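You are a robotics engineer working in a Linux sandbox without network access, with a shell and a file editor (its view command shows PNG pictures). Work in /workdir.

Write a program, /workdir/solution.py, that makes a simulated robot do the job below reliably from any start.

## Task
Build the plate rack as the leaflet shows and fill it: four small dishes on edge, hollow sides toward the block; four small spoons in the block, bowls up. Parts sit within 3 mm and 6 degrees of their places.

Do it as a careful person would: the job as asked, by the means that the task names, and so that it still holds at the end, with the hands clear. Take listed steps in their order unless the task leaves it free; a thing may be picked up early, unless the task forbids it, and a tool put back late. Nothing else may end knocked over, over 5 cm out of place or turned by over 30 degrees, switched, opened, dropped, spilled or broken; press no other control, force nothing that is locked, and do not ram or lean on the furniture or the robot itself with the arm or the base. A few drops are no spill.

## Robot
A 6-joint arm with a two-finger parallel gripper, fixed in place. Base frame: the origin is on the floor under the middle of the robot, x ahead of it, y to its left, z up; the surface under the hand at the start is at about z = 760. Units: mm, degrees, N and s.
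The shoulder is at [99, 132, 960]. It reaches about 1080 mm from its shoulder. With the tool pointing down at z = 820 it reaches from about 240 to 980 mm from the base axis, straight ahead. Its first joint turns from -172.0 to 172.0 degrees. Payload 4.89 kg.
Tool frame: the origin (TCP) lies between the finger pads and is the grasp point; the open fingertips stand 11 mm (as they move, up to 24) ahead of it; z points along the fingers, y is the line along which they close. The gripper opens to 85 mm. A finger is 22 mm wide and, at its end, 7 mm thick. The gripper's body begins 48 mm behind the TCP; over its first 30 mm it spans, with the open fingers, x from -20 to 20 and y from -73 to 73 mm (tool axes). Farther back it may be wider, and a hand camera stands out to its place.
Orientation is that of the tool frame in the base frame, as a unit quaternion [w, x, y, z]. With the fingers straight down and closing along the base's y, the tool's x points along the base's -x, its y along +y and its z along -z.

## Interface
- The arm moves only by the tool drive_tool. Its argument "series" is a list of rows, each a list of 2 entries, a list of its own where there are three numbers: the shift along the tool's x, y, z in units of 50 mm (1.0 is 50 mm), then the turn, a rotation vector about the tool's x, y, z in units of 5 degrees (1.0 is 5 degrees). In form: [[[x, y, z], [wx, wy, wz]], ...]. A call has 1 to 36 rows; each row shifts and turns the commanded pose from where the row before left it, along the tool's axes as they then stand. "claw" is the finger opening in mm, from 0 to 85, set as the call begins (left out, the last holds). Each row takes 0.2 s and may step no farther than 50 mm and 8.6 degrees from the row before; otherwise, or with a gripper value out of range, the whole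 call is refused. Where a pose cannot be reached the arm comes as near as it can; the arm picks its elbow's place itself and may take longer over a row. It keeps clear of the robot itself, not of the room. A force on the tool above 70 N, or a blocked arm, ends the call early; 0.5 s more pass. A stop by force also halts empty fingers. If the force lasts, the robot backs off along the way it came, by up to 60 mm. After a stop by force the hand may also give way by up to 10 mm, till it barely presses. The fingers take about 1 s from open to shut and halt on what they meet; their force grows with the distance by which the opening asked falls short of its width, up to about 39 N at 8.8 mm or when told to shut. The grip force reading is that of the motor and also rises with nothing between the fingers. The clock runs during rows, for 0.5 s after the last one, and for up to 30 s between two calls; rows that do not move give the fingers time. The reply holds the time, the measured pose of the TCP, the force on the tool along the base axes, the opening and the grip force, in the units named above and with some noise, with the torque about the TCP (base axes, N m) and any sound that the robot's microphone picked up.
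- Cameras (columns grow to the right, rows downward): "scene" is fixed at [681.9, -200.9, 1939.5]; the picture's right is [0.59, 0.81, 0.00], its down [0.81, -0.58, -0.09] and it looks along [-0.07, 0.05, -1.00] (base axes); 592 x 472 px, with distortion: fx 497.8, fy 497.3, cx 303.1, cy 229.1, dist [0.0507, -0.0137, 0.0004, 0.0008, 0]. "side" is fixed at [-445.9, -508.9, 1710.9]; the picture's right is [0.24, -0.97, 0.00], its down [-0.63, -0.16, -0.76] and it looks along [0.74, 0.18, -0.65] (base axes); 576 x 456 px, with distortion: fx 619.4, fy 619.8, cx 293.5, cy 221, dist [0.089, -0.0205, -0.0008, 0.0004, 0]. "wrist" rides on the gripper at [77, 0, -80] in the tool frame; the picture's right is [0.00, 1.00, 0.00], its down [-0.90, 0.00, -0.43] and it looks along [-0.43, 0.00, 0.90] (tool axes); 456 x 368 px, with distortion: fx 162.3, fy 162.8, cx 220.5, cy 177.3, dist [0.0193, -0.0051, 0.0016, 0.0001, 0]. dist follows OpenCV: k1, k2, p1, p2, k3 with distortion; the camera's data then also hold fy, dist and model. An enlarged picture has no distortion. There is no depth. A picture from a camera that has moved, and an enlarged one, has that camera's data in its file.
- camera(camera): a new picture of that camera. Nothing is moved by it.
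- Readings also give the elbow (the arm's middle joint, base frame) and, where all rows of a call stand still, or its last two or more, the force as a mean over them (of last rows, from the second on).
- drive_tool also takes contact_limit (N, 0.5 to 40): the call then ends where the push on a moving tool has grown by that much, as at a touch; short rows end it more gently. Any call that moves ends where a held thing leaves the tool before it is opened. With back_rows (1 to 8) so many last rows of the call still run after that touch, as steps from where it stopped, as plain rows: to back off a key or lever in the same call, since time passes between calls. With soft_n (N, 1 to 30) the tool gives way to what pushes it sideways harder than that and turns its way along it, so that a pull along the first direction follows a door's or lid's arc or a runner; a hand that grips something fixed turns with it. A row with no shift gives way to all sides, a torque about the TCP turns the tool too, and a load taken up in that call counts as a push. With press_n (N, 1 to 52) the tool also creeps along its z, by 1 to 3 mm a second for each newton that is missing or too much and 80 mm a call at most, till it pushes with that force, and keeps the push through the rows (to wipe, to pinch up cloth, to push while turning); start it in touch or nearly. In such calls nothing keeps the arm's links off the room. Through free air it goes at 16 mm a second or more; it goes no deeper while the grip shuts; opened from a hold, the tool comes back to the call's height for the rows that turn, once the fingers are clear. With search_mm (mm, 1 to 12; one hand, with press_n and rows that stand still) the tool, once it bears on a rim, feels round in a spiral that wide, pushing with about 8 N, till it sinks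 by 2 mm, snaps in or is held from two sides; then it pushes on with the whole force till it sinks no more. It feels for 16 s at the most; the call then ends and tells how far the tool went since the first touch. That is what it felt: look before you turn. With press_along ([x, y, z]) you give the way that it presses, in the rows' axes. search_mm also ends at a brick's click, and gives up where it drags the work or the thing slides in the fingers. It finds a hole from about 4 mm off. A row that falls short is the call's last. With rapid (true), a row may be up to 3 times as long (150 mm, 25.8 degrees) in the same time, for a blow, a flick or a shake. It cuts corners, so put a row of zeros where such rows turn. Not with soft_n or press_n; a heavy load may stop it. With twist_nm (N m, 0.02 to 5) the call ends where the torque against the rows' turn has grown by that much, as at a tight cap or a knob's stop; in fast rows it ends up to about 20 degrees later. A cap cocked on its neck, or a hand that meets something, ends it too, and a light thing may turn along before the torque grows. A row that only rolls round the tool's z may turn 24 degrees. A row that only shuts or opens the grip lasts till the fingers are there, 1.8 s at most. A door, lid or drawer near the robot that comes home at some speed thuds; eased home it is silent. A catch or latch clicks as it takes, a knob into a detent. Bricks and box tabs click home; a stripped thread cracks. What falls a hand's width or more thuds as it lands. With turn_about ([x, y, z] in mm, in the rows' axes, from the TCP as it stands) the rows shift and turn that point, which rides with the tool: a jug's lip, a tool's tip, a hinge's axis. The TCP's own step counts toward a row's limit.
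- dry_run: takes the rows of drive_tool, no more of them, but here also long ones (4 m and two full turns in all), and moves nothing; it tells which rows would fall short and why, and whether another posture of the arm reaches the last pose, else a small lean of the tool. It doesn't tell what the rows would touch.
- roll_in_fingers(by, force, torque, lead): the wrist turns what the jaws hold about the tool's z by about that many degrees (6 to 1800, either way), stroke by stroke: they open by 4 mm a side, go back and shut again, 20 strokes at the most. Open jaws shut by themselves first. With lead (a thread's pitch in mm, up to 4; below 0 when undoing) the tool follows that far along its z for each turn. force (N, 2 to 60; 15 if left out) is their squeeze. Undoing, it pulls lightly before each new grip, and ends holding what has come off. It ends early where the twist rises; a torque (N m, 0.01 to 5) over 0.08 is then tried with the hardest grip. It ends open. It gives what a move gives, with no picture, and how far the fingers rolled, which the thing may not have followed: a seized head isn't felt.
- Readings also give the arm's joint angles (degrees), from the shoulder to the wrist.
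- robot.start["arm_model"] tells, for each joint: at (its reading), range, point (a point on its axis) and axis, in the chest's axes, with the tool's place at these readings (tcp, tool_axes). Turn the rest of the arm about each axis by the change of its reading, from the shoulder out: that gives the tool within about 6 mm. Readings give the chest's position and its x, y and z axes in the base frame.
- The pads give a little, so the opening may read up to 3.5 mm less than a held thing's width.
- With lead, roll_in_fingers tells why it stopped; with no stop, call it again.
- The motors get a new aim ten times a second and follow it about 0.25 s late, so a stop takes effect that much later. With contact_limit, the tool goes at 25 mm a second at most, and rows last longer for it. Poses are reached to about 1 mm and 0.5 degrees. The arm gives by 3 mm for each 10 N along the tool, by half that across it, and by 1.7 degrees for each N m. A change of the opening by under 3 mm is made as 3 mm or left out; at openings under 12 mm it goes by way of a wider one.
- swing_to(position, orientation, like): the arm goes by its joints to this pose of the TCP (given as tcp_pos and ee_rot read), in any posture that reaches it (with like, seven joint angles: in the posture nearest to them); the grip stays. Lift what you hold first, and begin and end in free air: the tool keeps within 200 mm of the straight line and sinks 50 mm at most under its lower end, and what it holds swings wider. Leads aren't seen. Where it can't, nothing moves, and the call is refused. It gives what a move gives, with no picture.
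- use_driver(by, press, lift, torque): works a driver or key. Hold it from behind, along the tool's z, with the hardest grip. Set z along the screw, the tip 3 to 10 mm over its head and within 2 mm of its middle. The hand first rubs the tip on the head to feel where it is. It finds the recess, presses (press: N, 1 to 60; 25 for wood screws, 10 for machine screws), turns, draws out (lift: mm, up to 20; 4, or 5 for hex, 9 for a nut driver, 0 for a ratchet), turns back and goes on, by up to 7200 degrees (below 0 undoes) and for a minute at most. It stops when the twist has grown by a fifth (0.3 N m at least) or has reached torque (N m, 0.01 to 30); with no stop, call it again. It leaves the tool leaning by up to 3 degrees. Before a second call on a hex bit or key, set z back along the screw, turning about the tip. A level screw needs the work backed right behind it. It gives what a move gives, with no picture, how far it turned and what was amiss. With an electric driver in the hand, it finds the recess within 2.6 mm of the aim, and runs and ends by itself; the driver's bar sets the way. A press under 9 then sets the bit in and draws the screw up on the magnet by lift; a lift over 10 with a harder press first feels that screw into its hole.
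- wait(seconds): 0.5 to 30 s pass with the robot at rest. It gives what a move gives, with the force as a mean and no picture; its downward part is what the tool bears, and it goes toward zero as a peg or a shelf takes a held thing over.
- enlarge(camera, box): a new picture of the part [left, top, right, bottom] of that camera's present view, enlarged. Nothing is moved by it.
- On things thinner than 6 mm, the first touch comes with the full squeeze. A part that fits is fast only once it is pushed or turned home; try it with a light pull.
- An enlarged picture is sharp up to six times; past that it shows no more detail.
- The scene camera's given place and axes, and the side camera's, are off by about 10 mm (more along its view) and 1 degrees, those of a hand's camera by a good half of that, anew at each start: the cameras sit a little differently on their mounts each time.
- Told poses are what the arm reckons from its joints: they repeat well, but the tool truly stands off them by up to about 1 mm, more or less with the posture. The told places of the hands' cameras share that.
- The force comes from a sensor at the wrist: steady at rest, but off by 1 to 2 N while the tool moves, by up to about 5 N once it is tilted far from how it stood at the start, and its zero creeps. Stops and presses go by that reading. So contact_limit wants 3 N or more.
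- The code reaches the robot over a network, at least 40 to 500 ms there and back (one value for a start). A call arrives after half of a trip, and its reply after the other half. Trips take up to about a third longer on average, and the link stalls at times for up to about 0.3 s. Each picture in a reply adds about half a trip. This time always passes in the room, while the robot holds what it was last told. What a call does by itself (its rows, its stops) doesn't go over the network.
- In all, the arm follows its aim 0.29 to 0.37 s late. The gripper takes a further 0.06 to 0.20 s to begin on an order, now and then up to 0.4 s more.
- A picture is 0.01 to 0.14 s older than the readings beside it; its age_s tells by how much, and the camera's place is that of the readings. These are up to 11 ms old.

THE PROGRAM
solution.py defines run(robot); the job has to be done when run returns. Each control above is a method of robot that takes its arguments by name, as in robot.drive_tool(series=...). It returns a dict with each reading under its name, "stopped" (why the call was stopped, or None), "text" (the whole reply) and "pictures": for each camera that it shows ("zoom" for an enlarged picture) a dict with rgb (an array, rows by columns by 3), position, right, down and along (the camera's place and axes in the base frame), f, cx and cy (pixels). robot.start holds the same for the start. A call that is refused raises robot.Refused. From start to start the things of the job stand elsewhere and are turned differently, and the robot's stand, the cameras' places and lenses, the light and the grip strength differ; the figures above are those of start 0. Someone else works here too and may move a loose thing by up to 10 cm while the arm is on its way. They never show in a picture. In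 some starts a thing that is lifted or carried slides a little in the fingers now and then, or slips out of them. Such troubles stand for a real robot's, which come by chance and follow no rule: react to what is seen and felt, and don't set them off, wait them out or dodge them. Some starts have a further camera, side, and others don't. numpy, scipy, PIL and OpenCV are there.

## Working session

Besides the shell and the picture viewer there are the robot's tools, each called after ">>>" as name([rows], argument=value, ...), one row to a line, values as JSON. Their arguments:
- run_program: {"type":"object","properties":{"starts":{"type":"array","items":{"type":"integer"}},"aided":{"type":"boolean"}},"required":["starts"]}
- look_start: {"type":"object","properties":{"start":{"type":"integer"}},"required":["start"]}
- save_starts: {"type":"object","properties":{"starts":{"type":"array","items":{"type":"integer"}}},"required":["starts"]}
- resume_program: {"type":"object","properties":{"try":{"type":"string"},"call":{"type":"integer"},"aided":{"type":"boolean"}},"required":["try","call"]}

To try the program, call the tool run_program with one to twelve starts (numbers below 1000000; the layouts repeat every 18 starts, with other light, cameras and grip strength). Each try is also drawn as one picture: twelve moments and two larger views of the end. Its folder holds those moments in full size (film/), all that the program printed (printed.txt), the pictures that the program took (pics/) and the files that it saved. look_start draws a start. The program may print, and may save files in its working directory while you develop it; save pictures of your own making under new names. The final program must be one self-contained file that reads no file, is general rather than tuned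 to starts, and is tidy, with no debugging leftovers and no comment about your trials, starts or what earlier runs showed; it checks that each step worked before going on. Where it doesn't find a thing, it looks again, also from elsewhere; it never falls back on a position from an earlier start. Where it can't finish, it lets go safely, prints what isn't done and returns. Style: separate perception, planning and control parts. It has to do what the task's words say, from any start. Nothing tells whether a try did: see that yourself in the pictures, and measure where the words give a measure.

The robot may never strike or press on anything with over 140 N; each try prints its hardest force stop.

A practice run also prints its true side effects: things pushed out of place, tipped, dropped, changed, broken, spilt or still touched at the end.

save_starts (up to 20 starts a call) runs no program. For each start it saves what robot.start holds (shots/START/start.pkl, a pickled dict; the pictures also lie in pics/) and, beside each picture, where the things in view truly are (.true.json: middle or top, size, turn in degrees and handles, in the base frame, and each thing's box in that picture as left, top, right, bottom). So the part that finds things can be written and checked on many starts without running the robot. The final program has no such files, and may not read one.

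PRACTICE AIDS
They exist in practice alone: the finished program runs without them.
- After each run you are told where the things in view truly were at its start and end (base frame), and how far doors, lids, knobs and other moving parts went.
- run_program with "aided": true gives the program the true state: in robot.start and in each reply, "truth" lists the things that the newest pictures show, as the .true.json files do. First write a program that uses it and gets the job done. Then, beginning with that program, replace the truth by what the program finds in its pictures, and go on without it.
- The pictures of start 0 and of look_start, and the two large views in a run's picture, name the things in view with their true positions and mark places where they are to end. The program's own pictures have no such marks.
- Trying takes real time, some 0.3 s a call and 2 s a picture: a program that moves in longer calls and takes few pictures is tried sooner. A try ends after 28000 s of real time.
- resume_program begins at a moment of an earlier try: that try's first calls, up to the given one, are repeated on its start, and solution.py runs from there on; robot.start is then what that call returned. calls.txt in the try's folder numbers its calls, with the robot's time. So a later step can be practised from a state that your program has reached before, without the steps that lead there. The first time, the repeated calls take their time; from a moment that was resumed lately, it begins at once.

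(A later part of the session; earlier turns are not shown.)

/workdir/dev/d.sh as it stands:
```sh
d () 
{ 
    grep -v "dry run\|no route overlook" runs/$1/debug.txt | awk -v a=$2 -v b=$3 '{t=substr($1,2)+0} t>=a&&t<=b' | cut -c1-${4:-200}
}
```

>>> run_program(starts=[64,65,66,67,68,69,70,71,72,73,74,75])

```text
start 64: the program ran to its end; ended at 1589 s after 1052 calls; force stops 0; side effects: none; picture: runs/044_start64/film.png
truly, at the start (base frame, mm): plate rack base middle [509.0, -269.0, 776.0], turned -135.0 degrees; wire divider middle [358.0, -420.0, 833.0], turned -135.0 degrees; wire divider middle [336.0, -442.0, 833.0], turned -135.0 degrees; wire divider middle [313.0, -465.0, 833.0], turned -135.0 degrees; wire divider middle [290.0, -487.0, 833.0], turned -135.0 degrees; wire divider middle [268.0, -510.0, 833.0], turned -135.0 degrees; small steel dish middle [794.0, 83.0, 777.0], turned 39.0 degrees; small steel dish middle [665.0, -22.0, 777.0], turned 39.0 degrees; small steel dish middle [924.0, -37.0, 777.0], turned -50.0 degrees; small steel dish middle [770.0, -150.0, 777.0], turned 39.0 degrees; spoon block middle [365.0, -206.0, 790.0], turned 169.0 degrees; small steel spoon middle [212.0, -499.0, 778.0], turned -135.0 degrees; small steel spoon middle [190.0, -522.0, 778.0], turned -135.0 degrees; small steel spoon middle [167.0, -545.0, 778.0], turned -135.0 degrees; small steel spoon middle [144.0, -567.0, 778.0], turned -135.0 degrees; small blue board middle [244.0, -477.0, 771.0], turned -135.0 degrees
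truly, at the end (base frame, mm): plate rack base middle [510.0, -267.0, 776.0], turned -135.0 degrees; wire divider middle [600.0, -177.0, 831.0], turned -135.0 degrees; wire divider middle [579.0, -198.0, 831.0], turned -135.0 degrees; wire divider middle [558.0, -220.0, 831.0], turned -135.0 degrees; wire divider middle [536.0, -241.0, 831.0], turned -135.0 degrees; wire divider middle [511.0, -266.0, 831.0], turned -135.0 degrees; small steel dish middle [569.0, -205.0, 850.0], turned -44.0 degrees; small steel dish middle [549.0, -229.0, 849.0], turned -42.0 degrees; small steel dish middle [593.0, -187.0, 850.0], turned -51.0 degrees; small steel dish middle [529.0, -250.0, 849.0], turned -36.0 degrees; spoon block middle [446.0, -331.0, 810.0], turned -135.0 degrees; small steel spoon middle [479.0, -366.0, 864.0], turned -135.0 degrees; small steel spoon middle [456.0, -342.0, 864.0], turned -135.0 degrees; small steel spoon middle [437.0, -324.0, 864.0], turned -135.0 degrees; small steel spoon middle [413.0, -299.0, 864.0], turned -135.0 degrees; plate rack leaflet middle [590.0, -449.0, 893.0], turned -135.0 degrees
t722 Dish: it is no longer where it was seen.

start 65: the program ran to its end; ended at 2550 s after 1693 calls; force stops 0; side effects: none; picture: runs/044_start65/film.png
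truly, at the start (base frame, mm): plate rack base middle [613.0, -225.0, 776.0], turned -136.0 degrees; wire divider middle [464.0, -384.0, 833.0], turned -135.0 degrees; wire divider middle [442.0, -407.0, 833.0], turned -135.0 degrees; wire divider middle [419.0, -430.0, 833.0], turned -135.0 degrees; wire divider middle [396.0, -452.0, 833.0], turned -135.0 degrees; wire divider middle [374.0, -475.0, 833.0], turned -135.0 degrees; small steel dish middle [876.0, 109.0, 777.0], turned 46.0 degrees; small steel dish middle [762.0, -11.0, 777.0], turned 46.0 degrees; small steel dish middle [1046.0, 17.0, 777.0], turned 62.0 degrees; small steel dish middle [923.0, -149.0, 777.0], turned 174.0 degrees; spoon block middle [404.0, -267.0, 797.0], turned 132.0 degrees; small steel spoon middle [318.0, -464.0, 778.0], turned -135.0 degrees; small steel spoon middle [296.0, -487.0, 778.0], turned -135.0 degrees; small steel spoon middle [273.0, -509.0, 778.0], turned -135.0 degrees; small steel spoon middle [250.0, -532.0, 778.0], turned -135.0 degrees; small blue board middle [350.0, -442.0, 771.0], turned -135.0 degrees
truly, at the end (base frame, mm): plate rack base middle [616.0, -224.0, 776.0], turned -136.0 degrees; wire divider middle [709.0, -135.0, 831.0], turned -136.0 degrees; wire divider middle [687.0, -156.0, 831.0], turned -136.0 degrees; wire divider middle [665.0, -177.0, 831.0], turned 44.0 degrees; wire divider middle [644.0, -197.0, 831.0], turned 44.0 degrees; wire divider middle [620.0, -220.0, 831.0], turned -136.0 degrees; small steel dish middle [677.0, -163.0, 849.0], turned -43.0 degrees; small steel dish middle [634.0, -206.0, 849.0], turned -40.0 degrees; small steel dish middle [699.0, -142.0, 850.0], turned -45.0 degrees; small steel dish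 middle [658.0, -187.0, 850.0], turned 133.0 degrees; spoon block middle [551.0, -286.0, 810.0], turned -136.0 degrees; small steel spoon middle [584.0, -321.0, 864.0], turned -136.0 degrees; small steel spoon middle [561.0, -297.0, 864.0], turned -136.0 degrees; small steel spoon middle [541.0, -275.0, 864.0], turned -136.0 degrees; small steel spoon middle [520.0, -254.0, 864.0], turned -136.0 degrees; plate rack leaflet middle [696.0, -414.0, 893.0], turned -135.0 degrees
t391 Divider: the arm was stopped: stopped in row 20: the held thing left the tool; the commanded pose is now the measured one.
t616 Divider: the arm was stopped: stopped in row 18: the held thing left the tool; the commanded pose is now the measured one.
t1029 Divider: it does not come up.
t1517 Dish: the arm was stopped: stopped in row 4: the held thing left the tool; the commanded pose is now the measured one.

start 66: the program ran to its end; ended at 2853 s after 1690 calls; force stops 0; side effects: none; picture: runs/044_start66/film.png
truly, at the start (base frame, mm): plate rack base middle [452.0, -272.0, 776.0], turned -130.0 degrees; wire divider middle [323.0, -455.0, 833.0], turned -135.0 degrees; wire divider middle [300.0, -478.0, 833.0], turned -135.0 degrees; wire divider middle [278.0, -500.0, 833.0], turned -135.0 degrees; wire divider middle [255.0, -523.0, 833.0], turned -135.0 degrees; wire divider middle [232.0, -545.0, 833.0], turned -135.0 degrees; small steel dish middle [767.0, 39.0, 777.0], turned 44.0 degrees; small steel dish middle [647.0, -76.0, 777.0], turned 44.0 degrees; small steel dish middle [890.0, -91.0, 777.0], turned 44.0 degrees; small steel dish middle [762.0, -195.0, 777.0], turned 44.0 degrees; spoon block middle [216.0, -383.0, 798.0], turned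 -36.0 degrees; small steel spoon middle [177.0, -535.0, 778.0], turned -135.0 degrees; small steel spoon middle [154.0, -557.0, 778.0], turned -135.0 degrees; small steel spoon middle [132.0, -580.0, 778.0], turned -135.0 degrees; small steel spoon middle [109.0, -603.0, 778.0], turned -135.0 degrees; small blue board middle [209.0, -513.0, 771.0], turned -135.0 degrees
truly, at the end (base frame, mm): plate rack base middle [452.0, -272.0, 776.0], turned -130.0 degrees; wire divider middle [535.0, -175.0, 831.0], turned -130.0 degrees; wire divider middle [515.0, -197.0, 831.0], turned -130.0 degrees; wire divider middle [496.0, -220.0, 831.0], turned -130.0 degrees; wire divider middle [477.0, -243.0, 831.0], turned -130.0 degrees; wire divider middle [455.0, -268.0, 831.0], turned -130.0 degrees; small steel dish middle [507.0, -206.0, 849.0], turned -39.0 degrees; small steel dish middle [467.0, -250.0, 850.0], turned -37.0 degrees; small steel dish middle [525.0, -182.0, 850.0], turned -38.0 degrees; small steel dish middle [489.0, -231.0, 849.0], turned -40.0 degrees; spoon block middle [393.0, -341.0, 810.0], turned 50.0 degrees; small steel spoon middle [430.0, -373.0, 864.0], turned -130.0 degrees; small steel spoon middle [407.0, -353.0, 864.0], turned -130.0 degrees; small steel spoon middle [384.0, -333.0, 864.0], turned -130.0 degrees; small steel spoon middle [106.0, -604.0, 778.0], turned -136.0 degrees; orange flask middle [138.0, -852.0, 884.0], turned 45.0 degrees
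t1602 Spoon: it met something on its way in.
t1670 Spoon: it met something on its way in.
t1734 Spoon: it met something on its way in.
t1985 Spoon: it met something on its way in.
t2049 Spoon: it met something on its way in.
t2116 Spoon: it met something on its way in.
t2367 Spoon: it met something on its way in.
t2435 Spoon: it met something on its way in.
t2499 Spoon: it met something on its way in.
t2755 Spoon: it met something on its way in.
t2824 Spoon: it met something on its way in.
t2853 Not done, since a spoon could not be set in. Not on the rack: 1 x spoon.

start 67: the program ran to its end; ended at 1446 s after 972 calls; force stops 0; side effects: none; picture: runs/044_start67/film.png
truly, at the start (base frame, mm): plate rack base middle [638.0, -246.0, 776.0], turned -140.0 degrees; wire divider middle [500.0, -420.0, 833.0], turned -135.0 degrees; wire divider middle [477.0, -442.0, 833.0], turned -135.0 degrees; wire divider middle [454.0, -465.0, 833.0], turned -135.0 degrees; wire divider middle [432.0, -488.0, 833.0], turned -135.0 degrees; wire divider middle [409.0, -510.0, 833.0], turned -135.0 degrees; small steel dish middle [935.0, 93.0, 777.0], turned 39.0 degrees; small steel dish middle [806.0, -12.0, 777.0], turned 39.0 degrees; small steel dish middle [1101.0, -14.0, 777.0], turned -35.0 degrees; small steel dish middle [911.0, -141.0, 777.0], turned 39.0 degrees; spoon block middle [357.0, -366.0, 798.0], turned -90.0 degrees; small steel spoon middle [353.0, -499.0, 778.0], turned -135.0 degrees; small steel spoon middle [331.0, -522.0, 778.0], turned -135.0 degrees; small steel spoon middle [308.0, -545.0, 778.0], turned -135.0 degrees; small steel spoon middle [286.0, -567.0, 778.0], turned -135.0 degrees; plate rack leaflet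 middle [732.0, -449.0, 893.0], turned -135.0 degrees
truly, at the end (base frame, mm): plate rack base middle [638.0, -245.0, 776.0], turned -140.0 degrees; wire divider middle [737.0, -164.0, 831.0], turned -140.0 degrees; wire divider middle [714.0, -183.0, 831.0], turned -140.0 degrees; wire divider middle [691.0, -202.0, 831.0], turned -140.0 degrees; wire divider middle [668.0, -221.0, 831.0], turned -140.0 degrees; wire divider middle [642.0, -242.0, 831.0], turned -140.0 degrees; small steel dish middle [704.0, -189.0, 850.0], turned -49.0 degrees; small steel dish middle [660.0, -230.0, 850.0], turned -48.0 degrees; small steel dish middle [728.0, -172.0, 849.0], turned -68.0 degrees; small steel dish middle [682.0, -209.0, 849.0], turned -50.0 degrees; spoon block middle [569.0, -303.0, 810.0], turned -140.0 degrees; small steel spoon middle [598.0, -339.0, 864.0], turned -140.0 degrees; small steel spoon middle [580.0, -316.0, 864.0], turned -140.0 degrees; small steel spoon middle [561.0, -292.0, 864.0], turned -140.0 degrees; small steel spoon middle [542.0, -270.0, 864.0], turned -140.0 degrees; plate rack leaflet middle [732.0, -449.0, 893.0], turned -135.0 degrees

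start 68: the program ran to its end; ended at 1554 s after 959 calls; force stops 0; side effects: none; picture: runs/044_start68/film.png
truly, at the start (base frame, mm): plate rack base middle [571.0, -263.0, 776.0], turned -138.0 degrees; wire divider middle [429.0, -420.0, 833.0], turned -135.0 degrees; wire divider middle [406.0, -442.0, 833.0], turned -135.0 degrees; wire divider middle [384.0, -465.0, 833.0], turned -135.0 degrees; wire divider middle [361.0, -487.0, 833.0], turned -135.0 degrees; wire divider middle [338.0, -510.0, 833.0], turned -135.0 degrees; small steel dish middle [825.0, 89.0, 777.0], turned 49.0 degrees; small steel dish middle [717.0, -37.0, 777.0], turned 49.0 degrees; small steel dish middle [1008.0, 22.0, 777.0], turned -136.0 degrees; small steel dish middle [843.0, -145.0, 777.0], turned 49.0 degrees; spoon block middle [332.0, -323.0, 798.0], turned -40.0 degrees; small steel spoon middle [283.0, -499.0, 778.0], turned -135.0 degrees; small steel spoon middle [260.0, -522.0, 778.0], turned -135.0 degrees; small steel spoon middle [238.0, -545.0, 778.0], turned -135.0 degrees; small steel spoon middle [215.0, -567.0, 778.0], turned -135.0 degrees; large blue board middle [834.0, -28.0, 764.0], turned -131.0 degrees
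truly, at the end (base frame, mm): plate rack base middle [573.0, -264.0, 776.0], turned -139.0 degrees; wire divider middle [670.0, -179.0, 831.0], turned -139.0 degrees; wire divider middle [647.0, -199.0, 831.0], turned -139.0 degrees; wire divider middle [625.0, -219.0, 831.0], turned -139.0 degrees; wire divider middle [602.0, -239.0, 831.0], turned -139.0 degrees; wire divider middle [577.0, -260.0, 831.0], turned -139.0 degrees; small steel dish middle [637.0, -206.0, 849.0], turned -46.0 degrees; small steel dish middle [593.0, -246.0, 849.0], turned -51.0 degrees; small steel dish middle [660.0, -186.0, 849.0], turned 133.0 degrees; small steel dish middle [616.0, -227.0, 849.0], turned -42.0 degrees; spoon block middle [506.0, -323.0, 810.0], turned 41.0 degrees; small steel spoon middle [538.0, -360.0, 864.0], turned -139.0 degrees; small steel spoon middle [516.0, -333.0, 864.0], turned -138.0 degrees; small steel spoon middle [498.0, -315.0, 864.0], turned -139.0 degrees; small steel spoon middle [475.0, -288.0, 864.0], turned -139.0 degrees; plate rack leaflet middle [661.0, -449.0, 893.0], turned -135.0 degrees

start 69: the program ran to its end; ended at 2665 s after 1674 calls; force stops 0; side effects: none; picture: runs/044_start69/film.png
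truly, at the start (base frame, mm): plate rack base middle [629.0, -259.0, 776.0], turned -136.0 degrees; wire divider middle [500.0, -420.0, 833.0], turned -135.0 degrees; wire divider middle [477.0, -442.0, 833.0], turned -135.0 degrees; wire divider middle [454.0, -465.0, 833.0], turned -135.0 degrees; wire divider middle [432.0, -487.0, 833.0], turned -135.0 degrees; wire divider middle [409.0, -510.0, 833.0], turned -135.0 degrees; small steel dish middle [907.0, 74.0, 777.0], turned 45.0 degrees; small steel dish middle [789.0, -44.0, 777.0], turned 45.0 degrees; small steel dish middle [1071.0, -59.0, 777.0], turned -24.0 degrees; small steel dish middle [907.0, -161.0, 777.0], turned 45.0 degrees; spoon block middle [373.0, -373.0, 798.0], turned -45.0 degrees; small steel spoon middle [354.0, -499.0, 778.0], turned -135.0 degrees; small steel spoon middle [331.0, -522.0, 778.0], turned -135.0 degrees; small steel spoon middle [308.0, -545.0, 778.0], turned -135.0 degrees; small steel spoon middle [286.0, -567.0, 778.0], turned -135.0 degrees; large blue board middle [907.0, -44.0, 764.0], turned -135.0 degrees
truly, at the end (base frame, mm): plate rack base middle [629.0, -259.0, 776.0], turned -136.0 degrees; wire divider middle [722.0, -171.0, 831.0], turned -136.0 degrees; wire divider middle [700.0, -192.0, 831.0], turned -136.0 degrees; wire divider middle [678.0, -212.0, 831.0], turned -136.0 degrees; wire divider middle [657.0, -233.0, 831.0], turned -136.0 degrees; wire divider middle [630.0, -258.0, 831.0], turned 44.0 degrees; small steel dish middle [690.0, -198.0, 850.0], turned -43.0 degrees; small steel dish middle [647.0, -239.0, 850.0], turned -43.0 degrees; small steel dish middle [712.0, -177.0, 850.0], turned -51.0 degrees; small steel dish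 middle [671.0, -222.0, 849.0], turned -46.0 degrees; spoon block middle [564.0, -321.0, 810.0], turned 44.0 degrees; small steel spoon middle [597.0, -356.0, 864.0], turned -136.0 degrees; small steel spoon middle [573.0, -332.0, 864.0], turned -137.0 degrees; small steel spoon middle [555.0, -312.0, 864.0], turned -136.0 degrees; small steel spoon middle [536.0, -291.0, 864.0], turned -136.0 degrees; plate rack leaflet middle [734.0, -450.0, 893.0], turned -134.0 degrees
t610 Divider: the arm was stopped: stopped in row 13: the held thing left the tool; the commanded pose is now the measured one.
t779 Divider: the fingers met something beside it.
t958 Divider: the fingers met something beside it.
t1775 Dish: the arm was stopped: stopped in row 7: the held thing left the tool; the commanded pose is now the measured one.
t1988 Dish: the arm was stopped: stopped in row 24: the held thing left the tool; the commanded pose is now the measured one.

start 70: the program ran to its end; ended at 1751 s after 1128 calls; force stops 0; side effects: none; picture: runs/044_start70/film.png
truly, at the start (base frame, mm): plate rack base middle [625.0, -332.0, 776.0], turned -134.0 degrees; wire divider middle [500.0, -490.0, 833.0], turned -135.0 degrees; wire divider middle [477.0, -513.0, 833.0], turned -135.0 degrees; wire divider middle [454.0, -536.0, 833.0], turned -135.0 degrees; wire divider middle [432.0, -558.0, 833.0], turned -135.0 degrees; wire divider middle [409.0, -581.0, 833.0], turned -135.0 degrees; small steel dish middle [928.0, 7.0, 777.0], turned 37.0 degrees; small steel dish middle [795.0, -93.0, 777.0], turned 37.0 degrees; small steel dish middle [1028.0, -126.0, 777.0], turned 37.0 degrees; small steel dish middle [954.0, -294.0, 775.0], turned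 -147.0 degrees; spoon block middle [373.0, -443.0, 798.0], turned -45.0 degrees; small steel spoon middle [354.0, -570.0, 778.0], turned -135.0 degrees; small steel spoon middle [331.0, -593.0, 778.0], turned -135.0 degrees; small steel spoon middle [308.0, -615.0, 778.0], turned -135.0 degrees; small steel spoon middle [286.0, -638.0, 778.0], turned -135.0 degrees; small blue board middle [385.0, -548.0, 771.0], turned -135.0 degrees
truly, at the end (base frame, mm): plate rack base middle [626.0, -333.0, 776.0], turned -135.0 degrees; wire divider middle [715.0, -242.0, 831.0], turned -135.0 degrees; wire divider middle [694.0, -263.0, 831.0], turned -135.0 degrees; wire divider middle [673.0, -285.0, 831.0], turned -135.0 degrees; wire divider middle [652.0, -306.0, 831.0], turned -135.0 degrees; wire divider middle [629.0, -330.0, 831.0], turned 46.0 degrees; small steel dish middle [708.0, -251.0, 850.0], turned -42.0 degrees; small steel dish middle [645.0, -315.0, 849.0], turned -42.0 degrees; small steel dish middle [686.0, -271.0, 849.0], turned -46.0 degrees; small steel dish middle [665.0, -293.0, 849.0], turned 137.0 degrees; spoon block middle [562.0, -397.0, 810.0], turned 46.0 degrees; small steel spoon middle [595.0, -431.0, 864.0], turned -134.0 degrees; small steel spoon middle [572.0, -408.0, 864.0], turned -134.0 degrees; small steel spoon middle [553.0, -389.0, 864.0], turned -134.0 degrees; small steel spoon middle [531.0, -368.0, 864.0], turned -134.0 degrees; plate rack leaflet middle [732.0, -520.0, 893.0], turned -135.0 degrees
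t592 Divider: the arm was stopped: stopped in row 18: the held thing left the tool; the commanded pose is now the measured one.

start 71: the program ran to its end; ended at 1518 s after 948 calls; force stops 0; side effects: none; picture: runs/044_start71/film.png
truly, at the start (base frame, mm): plate rack base middle [538.0, -295.0, 776.0], turned -133.0 degrees; wire divider middle [394.0, -455.0, 833.0], turned -135.0 degrees; wire divider middle [371.0, -478.0, 833.0], turned -135.0 degrees; wire divider middle [348.0, -500.0, 833.0], turned -135.0 degrees; wire divider middle [326.0, -523.0, 833.0], turned -135.0 degrees; wire divider middle [303.0, -545.0, 833.0], turned -135.0 degrees; small steel dish middle [799.0, 35.0, 777.0], turned 46.0 degrees; small steel dish middle [685.0, -85.0, 777.0], turned 46.0 degrees; small steel dish middle [1003.0, -38.0, 776.0], turned -98.0 degrees; small steel dish middle [805.0, -199.0, 777.0], turned 46.0 degrees; spoon block middle [267.0, -408.0, 798.0], turned -45.0 degrees; small steel spoon middle [248.0, -535.0, 778.0], turned -135.0 degrees; small steel spoon middle [225.0, -557.0, 778.0], turned -135.0 degrees; small steel spoon middle [202.0, -580.0, 778.0], turned -135.0 degrees; small steel spoon middle [180.0, -603.0, 778.0], turned -135.0 degrees; plate rack leaflet middle [632.0, -482.0, 893.0], turned -135.0 degrees
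truly, at the end (base frame, mm): plate rack base middle [539.0, -295.0, 776.0], turned -133.0 degrees; wire divider middle [627.0, -202.0, 831.0], turned -133.0 degrees; wire divider middle [606.0, -224.0, 831.0], turned -133.0 degrees; wire divider middle [585.0, -246.0, 831.0], turned -133.0 degrees; wire divider middle [565.0, -268.0, 831.0], turned -133.0 degrees; wire divider middle [542.0, -292.0, 831.0], turned -133.0 degrees; small steel dish middle [596.0, -231.0, 850.0], turned -40.0 degrees; small steel dish middle [556.0, -275.0, 850.0], turned -40.0 degrees; small steel dish middle [617.0, -209.0, 850.0], turned 137.0 degrees; small steel dish middle [577.0, -254.0, 849.0], turned -36.0 degrees; spoon block middle [477.0, -361.0, 810.0], turned 47.0 degrees; small steel spoon middle [508.0, -392.0, 864.0], turned -133.0 degrees; small steel spoon middle [490.0, -374.0, 864.0], turned -133.0 degrees; small steel spoon middle [467.0, -352.0, 864.0], turned -133.0 degrees; small steel spoon middle [447.0, -332.0, 864.0], turned -133.0 degrees; plate rack leaflet middle [632.0, -482.0, 893.0], turned -135.0 degrees

start 72: the program ran to its end; ended at 1762 s after 1040 calls; force stops 0; side effects: none; picture: runs/044_start72/film.png
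truly, at the start (base frame, mm): plate rack base middle [606.0, -216.0, 776.0], turned -131.0 degrees; wire divider middle [464.0, -384.0, 833.0], turned -135.0 degrees; wire divider middle [442.0, -407.0, 833.0], turned -135.0 degrees; wire divider middle [419.0, -429.0, 833.0], turned -135.0 degrees; wire divider middle [396.0, -452.0, 833.0], turned -135.0 degrees; wire divider middle [374.0, -475.0, 833.0], turned -135.0 degrees; small steel dish middle [868.0, 112.0, 777.0], turned 47.0 degrees; small steel dish middle [755.0, -10.0, 777.0], turned 47.0 degrees; small steel dish middle [1042.0, 26.0, 777.0], turned 57.0 degrees; small steel dish middle [877.0, -122.0, 777.0], turned 47.0 degrees; spoon block middle [386.0, -321.0, 798.0], turned -48.0 degrees; small steel spoon middle [318.0, -464.0, 778.0], turned -135.0 degrees; small steel spoon middle [296.0, -487.0, 778.0], turned -135.0 degrees; small steel spoon middle [273.0, -509.0, 778.0], turned -135.0 degrees; small steel spoon middle [250.0, -532.0, 778.0], turned -135.0 degrees; small blue board middle [350.0, -442.0, 771.0], turned -135.0 degrees
truly, at the end (base frame, mm): plate rack base middle [606.0, -215.0, 776.0], turned -132.0 degrees; wire divider middle [691.0, -120.0, 831.0], turned -132.0 degrees; wire divider middle [671.0, -142.0, 831.0], turned -132.0 degrees; wire divider middle [651.0, -165.0, 831.0], turned -132.0 degrees; wire divider middle [631.0, -187.0, 831.0], turned -132.0 degrees; wire divider middle [609.0, -212.0, 831.0], turned -132.0 degrees; small steel dish middle [662.0, -150.0, 849.0], turned -38.0 degrees; small steel dish middle [622.0, -195.0, 849.0], turned -38.0 degrees; small steel dish middle [684.0, -129.0, 849.0], turned -41.0 degrees; small steel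 dish middle [643.0, -174.0, 849.0], turned -40.0 degrees; spoon block middle [546.0, -283.0, 810.0], turned 49.0 degrees; small steel spoon middle [582.0, -313.0, 864.0], turned -131.0 degrees; small steel spoon middle [556.0, -292.0, 864.0], turned -131.0 degrees; small steel spoon middle [534.0, -272.0, 864.0], turned -131.0 degrees; small steel spoon middle [511.0, -252.0, 864.0], turned -132.0 degrees; plate rack leaflet middle [696.0, -413.0, 893.0], turned -135.0 degrees

start 73: the program ran to its end; ended at 2103 s after 1519 calls; force stops 0; side effects: none; picture: runs/044_start73/film.png
truly, at the start (base frame, mm): plate rack base middle [533.0, -216.0, 776.0], turned -138.0 degrees; wire divider middle [394.0, -384.0, 833.0], turned -135.0 degrees; wire divider middle [371.0, -407.0, 833.0], turned -135.0 degrees; wire divider middle [348.0, -430.0, 833.0], turned -135.0 degrees; wire divider middle [326.0, -452.0, 833.0], turned -135.0 degrees; wire divider middle [303.0, -475.0, 833.0], turned -135.0 degrees; small steel dish middle [800.0, 118.0, 777.0], turned 54.0 degrees; small steel dish middle [702.0, -15.0, 777.0], turned 54.0 degrees; small steel dish middle [995.0, 7.0, 777.0], turned 132.0 degrees; small steel dish middle [836.0, -114.0, 777.0], turned 54.0 degrees; spoon block middle [267.0, -337.0, 798.0], turned -45.0 degrees; small steel spoon middle [247.0, -464.0, 778.0], turned -135.0 degrees; small steel spoon middle [225.0, -487.0, 778.0], turned -135.0 degrees; small steel spoon middle [202.0, -509.0, 778.0], turned -135.0 degrees; small steel spoon middle [180.0, -532.0, 778.0], turned -135.0 degrees; plate rack leaflet middle [625.0, -414.0, 893.0], turned -135.0 degrees
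truly, at the end (base frame, mm): plate rack base middle [533.0, -215.0, 776.0], turned -136.0 degrees; wire divider middle [626.0, -127.0, 831.0], turned -136.0 degrees; wire divider middle [604.0, -148.0, 831.0], turned -136.0 degrees; wire divider middle [582.0, -169.0, 831.0], turned -136.0 degrees; wire divider middle [560.0, -189.0, 831.0], turned -136.0 degrees; wire divider middle [537.0, -212.0, 831.0], turned -136.0 degrees; small steel dish middle [597.0, -157.0, 850.0], turned -44.0 degrees; small steel dish middle [552.0, -198.0, 849.0], turned -42.0 degrees; small steel dish middle [618.0, -136.0, 850.0], turned 4.0 degrees; small steel dish middle [575.0, -178.0, 850.0], turned -38.0 degrees; spoon block middle [468.0, -278.0, 810.0], turned 44.0 degrees; small steel spoon middle [497.0, -310.0, 864.0], turned -136.0 degrees; small steel spoon middle [479.0, -290.0, 864.0], turned -137.0 degrees; small steel spoon middle [458.0, -269.0, 864.0], turned -136.0 degrees; small steel spoon middle [436.0, -244.0, 864.0], turned -136.0 degrees; plate rack leaflet middle [625.0, -414.0, 893.0], turned -135.0 degrees
t678 Block: the arm was stopped: stopped in row 7: the held thing left the tool; the commanded pose is now the measured one.
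t1393 Spoon: the arm was stopped: stopped in row 5: the held thing left the tool; the commanded pose is now the measured one.
t1641 Spoon: the fingers met something beside it.
t1806 Spoon: the fingers met something beside it.

start 74: the program ran to its end; ended at 2574 s after 1772 calls; force stops 0; side effects: none; picture: runs/044_start74/film.png
truly, at the start (base frame, mm): plate rack base middle [526.0, -202.0, 776.0], turned -144.0 degrees; wire divider middle [394.0, -384.0, 833.0], turned -135.0 degrees; wire divider middle [371.0, -407.0, 833.0], turned -135.0 degrees; wire divider middle [348.0, -429.0, 833.0], turned -135.0 degrees; wire divider middle [326.0, -452.0, 833.0], turned -135.0 degrees; wire divider middle [303.0, -475.0, 833.0], turned -135.0 degrees; small steel dish middle [800.0, 118.0, 777.0], turned 45.0 degrees; small steel dish middle [683.0, 0.0, 777.0], turned 45.0 degrees; small steel dish middle [1005.0, 10.0, 777.0], turned -126.0 degrees; small steel dish middle [859.0, -168.0, 777.0], turned 48.0 degrees; spoon block middle [267.0, -337.0, 798.0], turned -45.0 degrees; small steel spoon middle [248.0, -464.0, 778.0], turned -135.0 degrees; small steel spoon middle [225.0, -487.0, 778.0], turned -135.0 degrees; small steel spoon middle [202.0, -509.0, 778.0], turned -135.0 degrees; small steel spoon middle [180.0, -532.0, 778.0], turned -135.0 degrees; plate rack leaflet middle [617.0, -425.0, 893.0], turned -136.0 degrees
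truly, at the end (base frame, mm): plate rack base middle [526.0, -202.0, 776.0], turned -144.0 degrees; wire divider middle [629.0, -127.0, 831.0], turned -144.0 degrees; wire divider middle [605.0, -145.0, 831.0], turned -144.0 degrees; wire divider middle [581.0, -162.0, 831.0], turned -144.0 degrees; wire divider middle [556.0, -180.0, 831.0], turned -144.0 degrees; wire divider middle [530.0, -200.0, 831.0], turned -144.0 degrees; small steel dish middle [595.0, -152.0, 849.0], turned -52.0 degrees; small steel dish middle [546.0, -185.0, 850.0], turned -51.0 degrees; small steel dish middle [620.0, -135.0, 849.0], turned 127.0 degrees; small steel dish middle [570.0, -168.0, 849.0], turned -50.0 degrees; spoon block middle [453.0, -255.0, 810.0], turned 36.0 degrees; small steel spoon middle [481.0, -294.0, 864.0], turned -144.0 degrees; small steel spoon middle [463.0, -269.0, 864.0], turned -144.0 degrees; small steel spoon middle [442.0, -240.0, 864.0], turned 37.0 degrees; small steel spoon middle [426.0, -218.0, 864.0], turned -144.0 degrees; large blue board middle [800.0, 1.0, 764.0], turned -135.0 degrees
t634 Block: the arm fell short.
t1356 Spoon: the arm was stopped: stopped in row 18: the held thing left the tool; the commanded pose is now the measured one.
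t1515 Spoon: the fingers met something beside it.
t1675 Spoon: the fingers met something beside it.
t1841 Spoon: the fingers met something beside it.
t2013 Spoon: the fingers met something beside it.
t2181 Spoon: the fingers met something beside it.

start 75: the program ran to its end; ended at 2663 s after 1836 calls; force stops 0; side effects: none; picture: runs/044_start75/film.png
truly, at the start (base frame, mm): plate rack base middle [544.0, -233.0, 776.0], turned -135.0 degrees; wire divider middle [394.0, -384.0, 833.0], turned -135.0 degrees; wire divider middle [371.0, -407.0, 833.0], turned -135.0 degrees; wire divider middle [348.0, -430.0, 833.0], turned -135.0 degrees; wire divider middle [326.0, -452.0, 833.0], turned -135.0 degrees; wire divider middle [303.0, -475.0, 833.0], turned -135.0 degrees; small steel dish middle [811.0, 118.0, 777.0], turned 46.0 degrees; small steel dish middle [696.0, -1.0, 777.0], turned 46.0 degrees; small steel dish middle [986.0, -35.0, 777.0], turned -113.0 degrees; small steel dish middle [838.0, -145.0, 777.0], turned 53.0 degrees; spoon block middle [341.0, -253.0, 796.0], turned -66.0 degrees; small steel spoon middle [247.0, -464.0, 778.0], turned -135.0 degrees; small steel spoon middle [225.0, -487.0, 778.0], turned -135.0 degrees; small steel spoon middle [202.0, -509.0, 778.0], turned -135.0 degrees; small steel spoon middle [180.0, -532.0, 778.0], turned -135.0 degrees
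truly, at the end (base frame, mm): plate rack base middle [545.0, -234.0, 776.0], turned -135.0 degrees; wire divider middle [635.0, -144.0, 831.0], turned -135.0 degrees; wire divider middle [614.0, -165.0, 831.0], turned -135.0 degrees; wire divider middle [593.0, -186.0, 831.0], turned -135.0 degrees; wire divider middle [571.0, -207.0, 831.0], turned -135.0 degrees; wire divider middle [548.0, -230.0, 831.0], turned -135.0 degrees; small steel dish middle [606.0, -173.0, 849.0], turned -43.0 degrees; small steel dish middle [563.0, -214.0, 849.0], turned -42.0 degrees; small steel dish middle [627.0, -151.0, 849.0], turned 137.0 degrees; small steel dish middle [584.0, -193.0, 849.0], turned -38.0 degrees; spoon block middle [481.0, -298.0, 810.0], turned 45.0 degrees; small steel spoon middle [515.0, -332.0, 864.0], turned -135.0 degrees; small steel spoon middle [489.0, -306.0, 864.0], turned 46.0 degrees; small steel spoon middle [452.0, -268.0, 864.0], turned -135.0 degrees; small steel spoon middle [472.0, -287.0, 864.0], turned -135.0 degrees; plate rack leaflet middle [625.0, -414.0, 893.0], turned -135.0 degrees
t451 Divider: it is not in the fingers as it should be.
t639 Divider: none can be taken.
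t892 Divider: one is not where it was seen.
t1051 Divider: none can be taken.
t1210 Divider: none can be taken.
t2203 Spoon: the arm was stopped: stopped in row 5: the held thing left the tool; the commanded pose is now the measured one.
```

```bash
cd /workdir; source dev/d.sh; d 044_start66 1290 1760 170; cat dev/tools.py | head -60
```

```text
t1293   load [130] q0.89 [-0.63  0.22 -0.01] [ 0.    0.99 -0.41]
t1293 == deliver spoon w 10.4 
t1302   fit sight_slots 128 [131] q0.84 n118 [-0.14  0.75  0.  ] [ 0.    0.   -0.22]
t1304   load [132] q0.74 [-0.89  0.48 -0.06] [ 0.   -1.07  0.14]
t1307   creep True [ 0.18 -0.24 -0.44] F [-0.8, 0.6, 0.5]
t1311   creep True [-0.02 -0.24 -1.04] F [0.2, 0.2, 1.4]
t1318   creep True [-0.32  0.96 -0.14] F [-0.6, 0.6, 1.3]
t1319   fit load_stays 30 [133] q0.71 n30 [0.19 0.2  0.02] [-0.04  0.02  0.15]
t1319 == release spoon w 10.4 
t1322 grip 19 [ 412.4 -356.6  870.9] F [-0.46, 0.42, 1.61] w 19.6 g 0.0  
t1324 no route view_from [ 207.15 -350.12  946.79] 22 108
t1342   review spoon [134, 135] ---x 0.12 0.13 0.16 0.51
t1342 == pick spoon w 19.6 #11
t1358   fit inspect spoon [136, 137] q0.82 n192 [-0. -0. -1.] [ 0.  1. -0.] [ 155. -557.  779.] tilt 0
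t1362 == take spoon w 19.6  merit 25 direct z [-0.77  0.   -0.64] at [-0.  0. 17.]
t1363   fit confirm spoon [138] q0.96 n64 [-0.4  -0.16  0.14] [0.   0.06 0.07]
t1375   creep True [ 0.8  -0.01  0.24] F [-1.4, -2.0, -1.8]
t1378 grip 0 [ 155.1 -557.2  796.2] F [-1.47, -1.76, -2.05] w 10.4 g 21.0  
t1382   load [139] q0.89 [0.44 0.18 0.02] [ 0.01  0.91 -0.34]
t1382 == deliver spoon w 10.4 
t1392   fit sight_slots 128 [140] q0.75 n128 [-0.1   0.46  0.  ] [ 0.    0.   -0.22]
t1394   load [141] q0.61 [-0.8   0.47 -0.05] [-0.01 -0.4   0.21]
t1397   creep True [ 0.37 -0.52  0.66] F [-0.5, 1.2, 0.8]
t1400   creep True [ 0.37 -0.72  0.16] F [-0.8, 0.9, 1.0]
t1411   creep True [-0.43  0.38  0.86] F [-0.7, 0.6, 0.7]
t1413   fit load_stays 30 [142] q0.70 n30 [ 0.34  0.1  -0.01] [-0.01  0.08  0.07]
t1413 == release spoon w 10.4 
t1416 grip 19 [ 391.  -338.9  869.3] F [-0.68, 0.66, 0.97] w 19.6 g 0.0  
t1418 no route view_from [ 207.15 -350.12  946.79] 20 108
t1436   review spoon [143, 144] --xx 0.12 0.07 0.57 0.50
t1436 == pick spoon w 19.6 #12
t1452   fit inspect spoon [145, 146] q0.86 n192 [ 0. -0. -1.] [ 0.  1. -0.] [ 132. -580.  780.] tilt 0
t1457 == take spoon w 19.6  merit 25 direct z [-0.77  0.   -0.64] at [-0.  0. 17.]
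t1458   fit confirm spoon [147] q0.96 n62 [-0.25 -0.04  0.09] [0.   0.04 0.02]
t1464   creep True [ 0.22 -0.22  0.36] F [-0.4, -2.2, -1.9]
t1467 grip 0 [ 132.1 -579.7  796.6] F [-0.39, -2.23, -1.89] w 10.4 g 20.8  
t1472   load [148] q0.90 [0.34 0.18 0.02] [ 0.01  0.79 -0.3 ]
t1472 == deliver spoon w 10.4 
t1482   fit sight_slots 128 [149] q0.65 n128 [-0.07  0.74  0.  ] [ 0.    0.   -0.24]
t1484   load [150] q0.68 [-0.88  0.48 -0.11] [-0.02 -1.61  0.18]
t1487   creep True [ 0.1  -0.1   0.77] F [-0.8, 0.8, 0.9]
t1491   creep True [ 0.1  -0.5   0.57] F [-0.3, 0.4, 1.1]
t1501   creep True [-0.2   0.1  -1.23] F [-0.3, 0.5, 1.4]
t1502   fit load_stays 30 [151] q0.69 n30 [ 0.12  0.09 -0.02] [-0.01  0.08  0.  ]
t1502 == release spoon w 10.4 
t1506 grip 19 [ 368.8 -319.9  867.4] F [-0.5, 0.55, 1.52] w 19.6 g 0.0  
t1508 no route view_from [ 207.15 -350.12  946.79] 19 108
t1526   review spoon [152, 153] -xxx 0.11 0.56 0.52 0.52
t1526 == pick spoon w 19.6 #13
t1542   fit inspect spoon [154, 155] q0.87 n192 [-0. -0.  1.] [-0.  1. -0.] [ 109. -602.  780.] tilt 0
t1549 == take spoon w 19.6  merit 3 direct z [-0.77  0.   -0.64] at [-0.  0. 17.]
t1551   fit confirm spoon [156] q0.96 n64 [-0.11 -0.25 -0.05] [ 0.    0.   -0.02]
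t1556   creep True [ 0.47 -0.51  0.49] F [-1.0, -1.5, -1.0]
t1559 grip 0 [ 109.7 -602.7  797. ] F [-1.06, -1.72, -0.92] w 10.4 g 20.4  
t1563   load [157] q0.88 [0.41 0.18 0.01] [ 0.    0.73 -0.18]
t1563 == deliver spoon w 10.4 
t1574   fit sight_slots 128 [158] q0.59 n128 [-0.48  1.03  0.  ] [ 0.    0.   -0.23]
t1576   load [159] q0.73 [-0.7   0.4  -0.06] [-0.01 -0.95  0.09]
t1579   creep True [ 1.09 -1.02  0.97] F [-0.1, 1.1, 0.8]
t1583   creep True [ 0.59 -0.92  0.37] F [-0.7, 0.9, 1.6]
t1595   creep False [-0.01 -0.02 18.37] F [-0.8, 1.7, 1.0]
t1599   load [160] q0.63 [-0.13  0.14 -0.01] [-0.    0.12  0.06]
t1602   creep False [-0.33  0.21 17.56] F [-0.3, 0.1, 0.7]
t1602 !! Spoon: it met something on its way in.
t1602 == recover spoon w 10.4 #14
t1638   fit fit_rack 256 [164] q0.48 n256 [-0.6  -0.07  0.  ] [ 0.    0.   -0.02]
t1638   fit fit_rack 256 [165] q0.45 n256 [-0.28  0.51  0.  ] [ 0.    0.   -0.17]
t1638 == deliver spoon w 10.4 
t1644   fit sight_slots 128 [166] q0.56 n128 [0.36 1.08 0.  ] [ 0.    0.   -0.19]
t1646   load [167] q0.72 [-0.41  0.02 -0.  ] [0.01 0.09 0.17]
t1649   creep True [ 0.15  0.06 -0.73] F [-0.3, -0.4, 1.4]
t1653   creep True [ 0.25  0.26 -0.53] F [-0.8, -0.4, 1.3]
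t1663   creep False [ 0.15  0.16 20.37] F [-0.9, 0.3, 1.3]
t1668   load [168] q0.61 [ 0.08 -0.02 -0.  ] [ 0.   -0.32  0.01]
t1670   creep False [-0.77 -0.57 19.99] F [-0.4, 0.6, 1.2]
t1670 !! Spoon: it met something on its way in.
t1670 == recover spoon w 10.4 #15
t1706   fit fit_rack 256 [172] q0.49 n256 [-0.22  0.2   0.  ] [ 0.    0.   -0.05]
t1706   fit fit_rack 256 [173] q0.46 n256 [-0.18  0.26  0.  ] [ 0.    0.   -0.14]
t1706 == deliver spoon w 10.4 
t1713   fit sight_slots 128 [174] q0.58 n128 [0.16 1.02 0.  ] [ 0.   0.  -0.2]
t1715   load [175] q0.70 [-0.66  0.04 -0.  ] [-0.01 -0.36  0.05]
t1718   creep True [ 0.41  0.21 -0.34] F [-0.3, 0.4, 1.6]
t1722   creep True [0.61 0.21 0.16] F [-1.1, 0.0, 1.2]
t1726   creep False [ 0.71  0.31 10.96] F [-1.2, 0.9, 1.5]
t1731   load [176] q0.70 [0.27 0.01 0.  ] [-0.    0.31 -0.11]
t1734   creep False [0.   0.39 9.79] F [-0.7, 0.4, 1.6]
t1734 !! Spoon: it met something on its way in.
t1734 == recover spoon w 10.4 #16
import pickle,glob,json,sys,os,time
for f in sorted(glob.glob('/workdir/src/[0-9]*.py')): exec(compile(open(f).read(),f,'exec'))
np.set_printoptions(precision=2,suppress=True,linewidth=200)
U=unit([-1,-1,0]); V=unit([1,-1,0])
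def load(path):
    if not path.endswith('.pkl'): path=f'/workdir/runs/{path}/log.pkl'
    out=[]
    for d in pickle.load(open(path,'rb')):
        v=View.__new__(View); v.__dict__.update(d); out.append(v)
    return out
def draw(v,items=None,scale=1,text=''):
    im=cv2.resize(v.rgb,None,fx=scale,fy=scale,interpolation=cv2.INTER_CUBIC)
    if items is None: items=[f[:2] for f in v.fits[-6:]]; text+=' '+' '.join('%.2f'%f[2] for f in v.fits[-6:])
    for rows,T in items:
        P=apply(T,rows[:,:3]); side=unit(np.cross(rows[:,3:6]@T[:3,:3].T,P-v.eye[:3,3]))
        for sg in (1,-1):
            Q=P+sg*side*rows[:,6:7]
            for q,h in zip(v.project(Q),v.shows(Q)):
                if np.abs(q).max()<5000: cv2.circle(im,tuple(np.int32(np.round(((q+.5)*scale-.5)*16))),14,(0,255,0) if h else (255,0,0),-1,cv2.LINE_AA,4)
    cv2.putText(im,text,(3,14),0,.45,(255,255,0),1,cv2.LINE_AA)
    return im
def show(ims,path='/workdir/pics/a.png',cols=3):
    h=max(i.shape[0] for i in ims); w=max(i.shape[1] for i in ims); rows=-(-len(ims)//cols); W=np.zeros((rows*h,min(cols,len(ims))*w,3),np.uint8)
    for k,i in enumerate(ims): W[k//cols*h:k//cols*h+i.shape[0],k%cols*w:k%cols*w+i.shape[1]]=i
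    cv2.imwrite(path,W[...,::-1])
KINDS={k.name:k for k in (BASE,LEAFLET,DIVIDER,BLOCK,DISH,SPOON)}
def unpack(x): k=KINDS[x[0]]; return Thing(k,x[1],None if x[2] is None else (LAID_OUT if x[2] else FALLEN)[k],x[3])
def state(run,n):
    c=pickle.load(open(f'/workdir/runs/{run}/checkpoints.pkl','rb'))[n]; e=Bench()
    e.table,e.base,e.leaflet,e.row,e.failed_grasps=c['table'],c['base'],c['leaflet'],c['row'],c['failed']
    c.setdefault('vacated',[]); e.built=[PLACES[i] for i in c['built']]; e.loose=[unpack(x) for x in c['loose']]; e.phantoms=[unpack(x) for x in c['phantoms']]; e.vacated=[unpack(x) for x in c['vacated']]
    k=Kinematics.__new__(Kinematics); k.__dict__.update(c['kin']); k.stand=[Solid(*s) for s in k.stand]
    return e,k,c
if __name__=='__main__':
    L=load(sys.argv[1]); sc=float(sys.argv[2]); idx=[int(i) for i in sys.argv[3:]] or range(len(L))
    show([draw(L[i],None,sc,'%d t%.0f'%(i,L[i].clock)) for i in idx],cols=max(1,int(4.2/sc)))
```

```bash
cd /workdir; source dev/d.sh; d 044_start66 1760 2900 130 | grep -E "creep False|!!|take" | head -50; python3 dev/tools.py 044_start66 1.3 159 160 168 176 152 153; ls runs/044_start66/film
```

```text
t1940 == take spoon w 20.0  merit 2 direct z [-0.77  0.   -0.64] at [-0.  0. 17.]
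t1978   creep False [-0.17 -0.07 24.35] F [-0.9, 0.8, 2.1]
t1985   creep False [-0.7  -0.54 24.65] F [0.2, 1.0, 1.6]
t1985 !! Spoon: it met something on its way in.
t2041   creep False [-0.25  0.43 20.2 ] F [-0.3, 0.6, 1.4]
t2049   creep False [ 0.42  0.33 20.81] F [-0.5, 0.9, 1.9]
t2049 !! Spoon: it met something on its way in.
t2108   creep False [-0.33 -0.5  16.76] F [-0.6, 1.8, 1.7]
t2116   creep False [ 0.03  0.34 16.78] F [-0.7, 1.2, 1.0]
t2116 !! Spoon: it met something on its way in.
t2321 == take spoon w 20.4  merit 3 direct z [-0.77  0.   -0.64] at [-0.  0. 17.]
t2360   creep False [ 0.09 -0.25  9.49] F [-1.0, 1.9, 1.3]
t2367   creep False [ 0.14 -0.03  9.33] F [-0.5, 1.7, 0.6]
t2367 !! Spoon: it met something on its way in.
t2428   creep False [ 0.12  0.14 17.43] F [-0.9, 1.7, 1.1]
t2435   creep False [-0.38  0.97 16.39] F [-1.0, 2.0, 1.1]
t2435 !! Spoon: it met something on its way in.
t2492   creep False [ 0.13 -0.17 11.6 ] F [-0.7, 1.8, 1.4]
t2499   creep False [ 0.81 -0.13 10.64] F [-1.2, 2.2, 0.8]
t2499 !! Spoon: it met something on its way in.
t2704 == take spoon w 20.4  merit 2 direct z [-0.77  0.   -0.64] at [-0.  0. 17.]
t2748   creep False [-0.16 -0.14 17.51] F [-0.3, 2.3, 0.2]
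t2755   creep False [-0.09  0.64 17.26] F [-0.5, 1.4, -0.6]
t2755 !! Spoon: it met something on its way in.
t2817   creep False [-0.06 -0.18 10.25] F [-0.6, 1.6, 0.6]
t2824   creep False [ 0.45 -0.03  9.22] F [-0.6, 1.2, 0.7]
t2824 !! Spoon: it met something on its way in.
t2853 !! Not done, since a spoon could not be set in. Not on the rack: 1 x spoon.
00_0s.png
01_62s.png
02_148s.png
03_240s.png
04_373s.png
05_727s.png
06_899s.png
07_1245s.png
08_1535s.png
09_1895s.png
10_2586s.png
11_2853s.png
```

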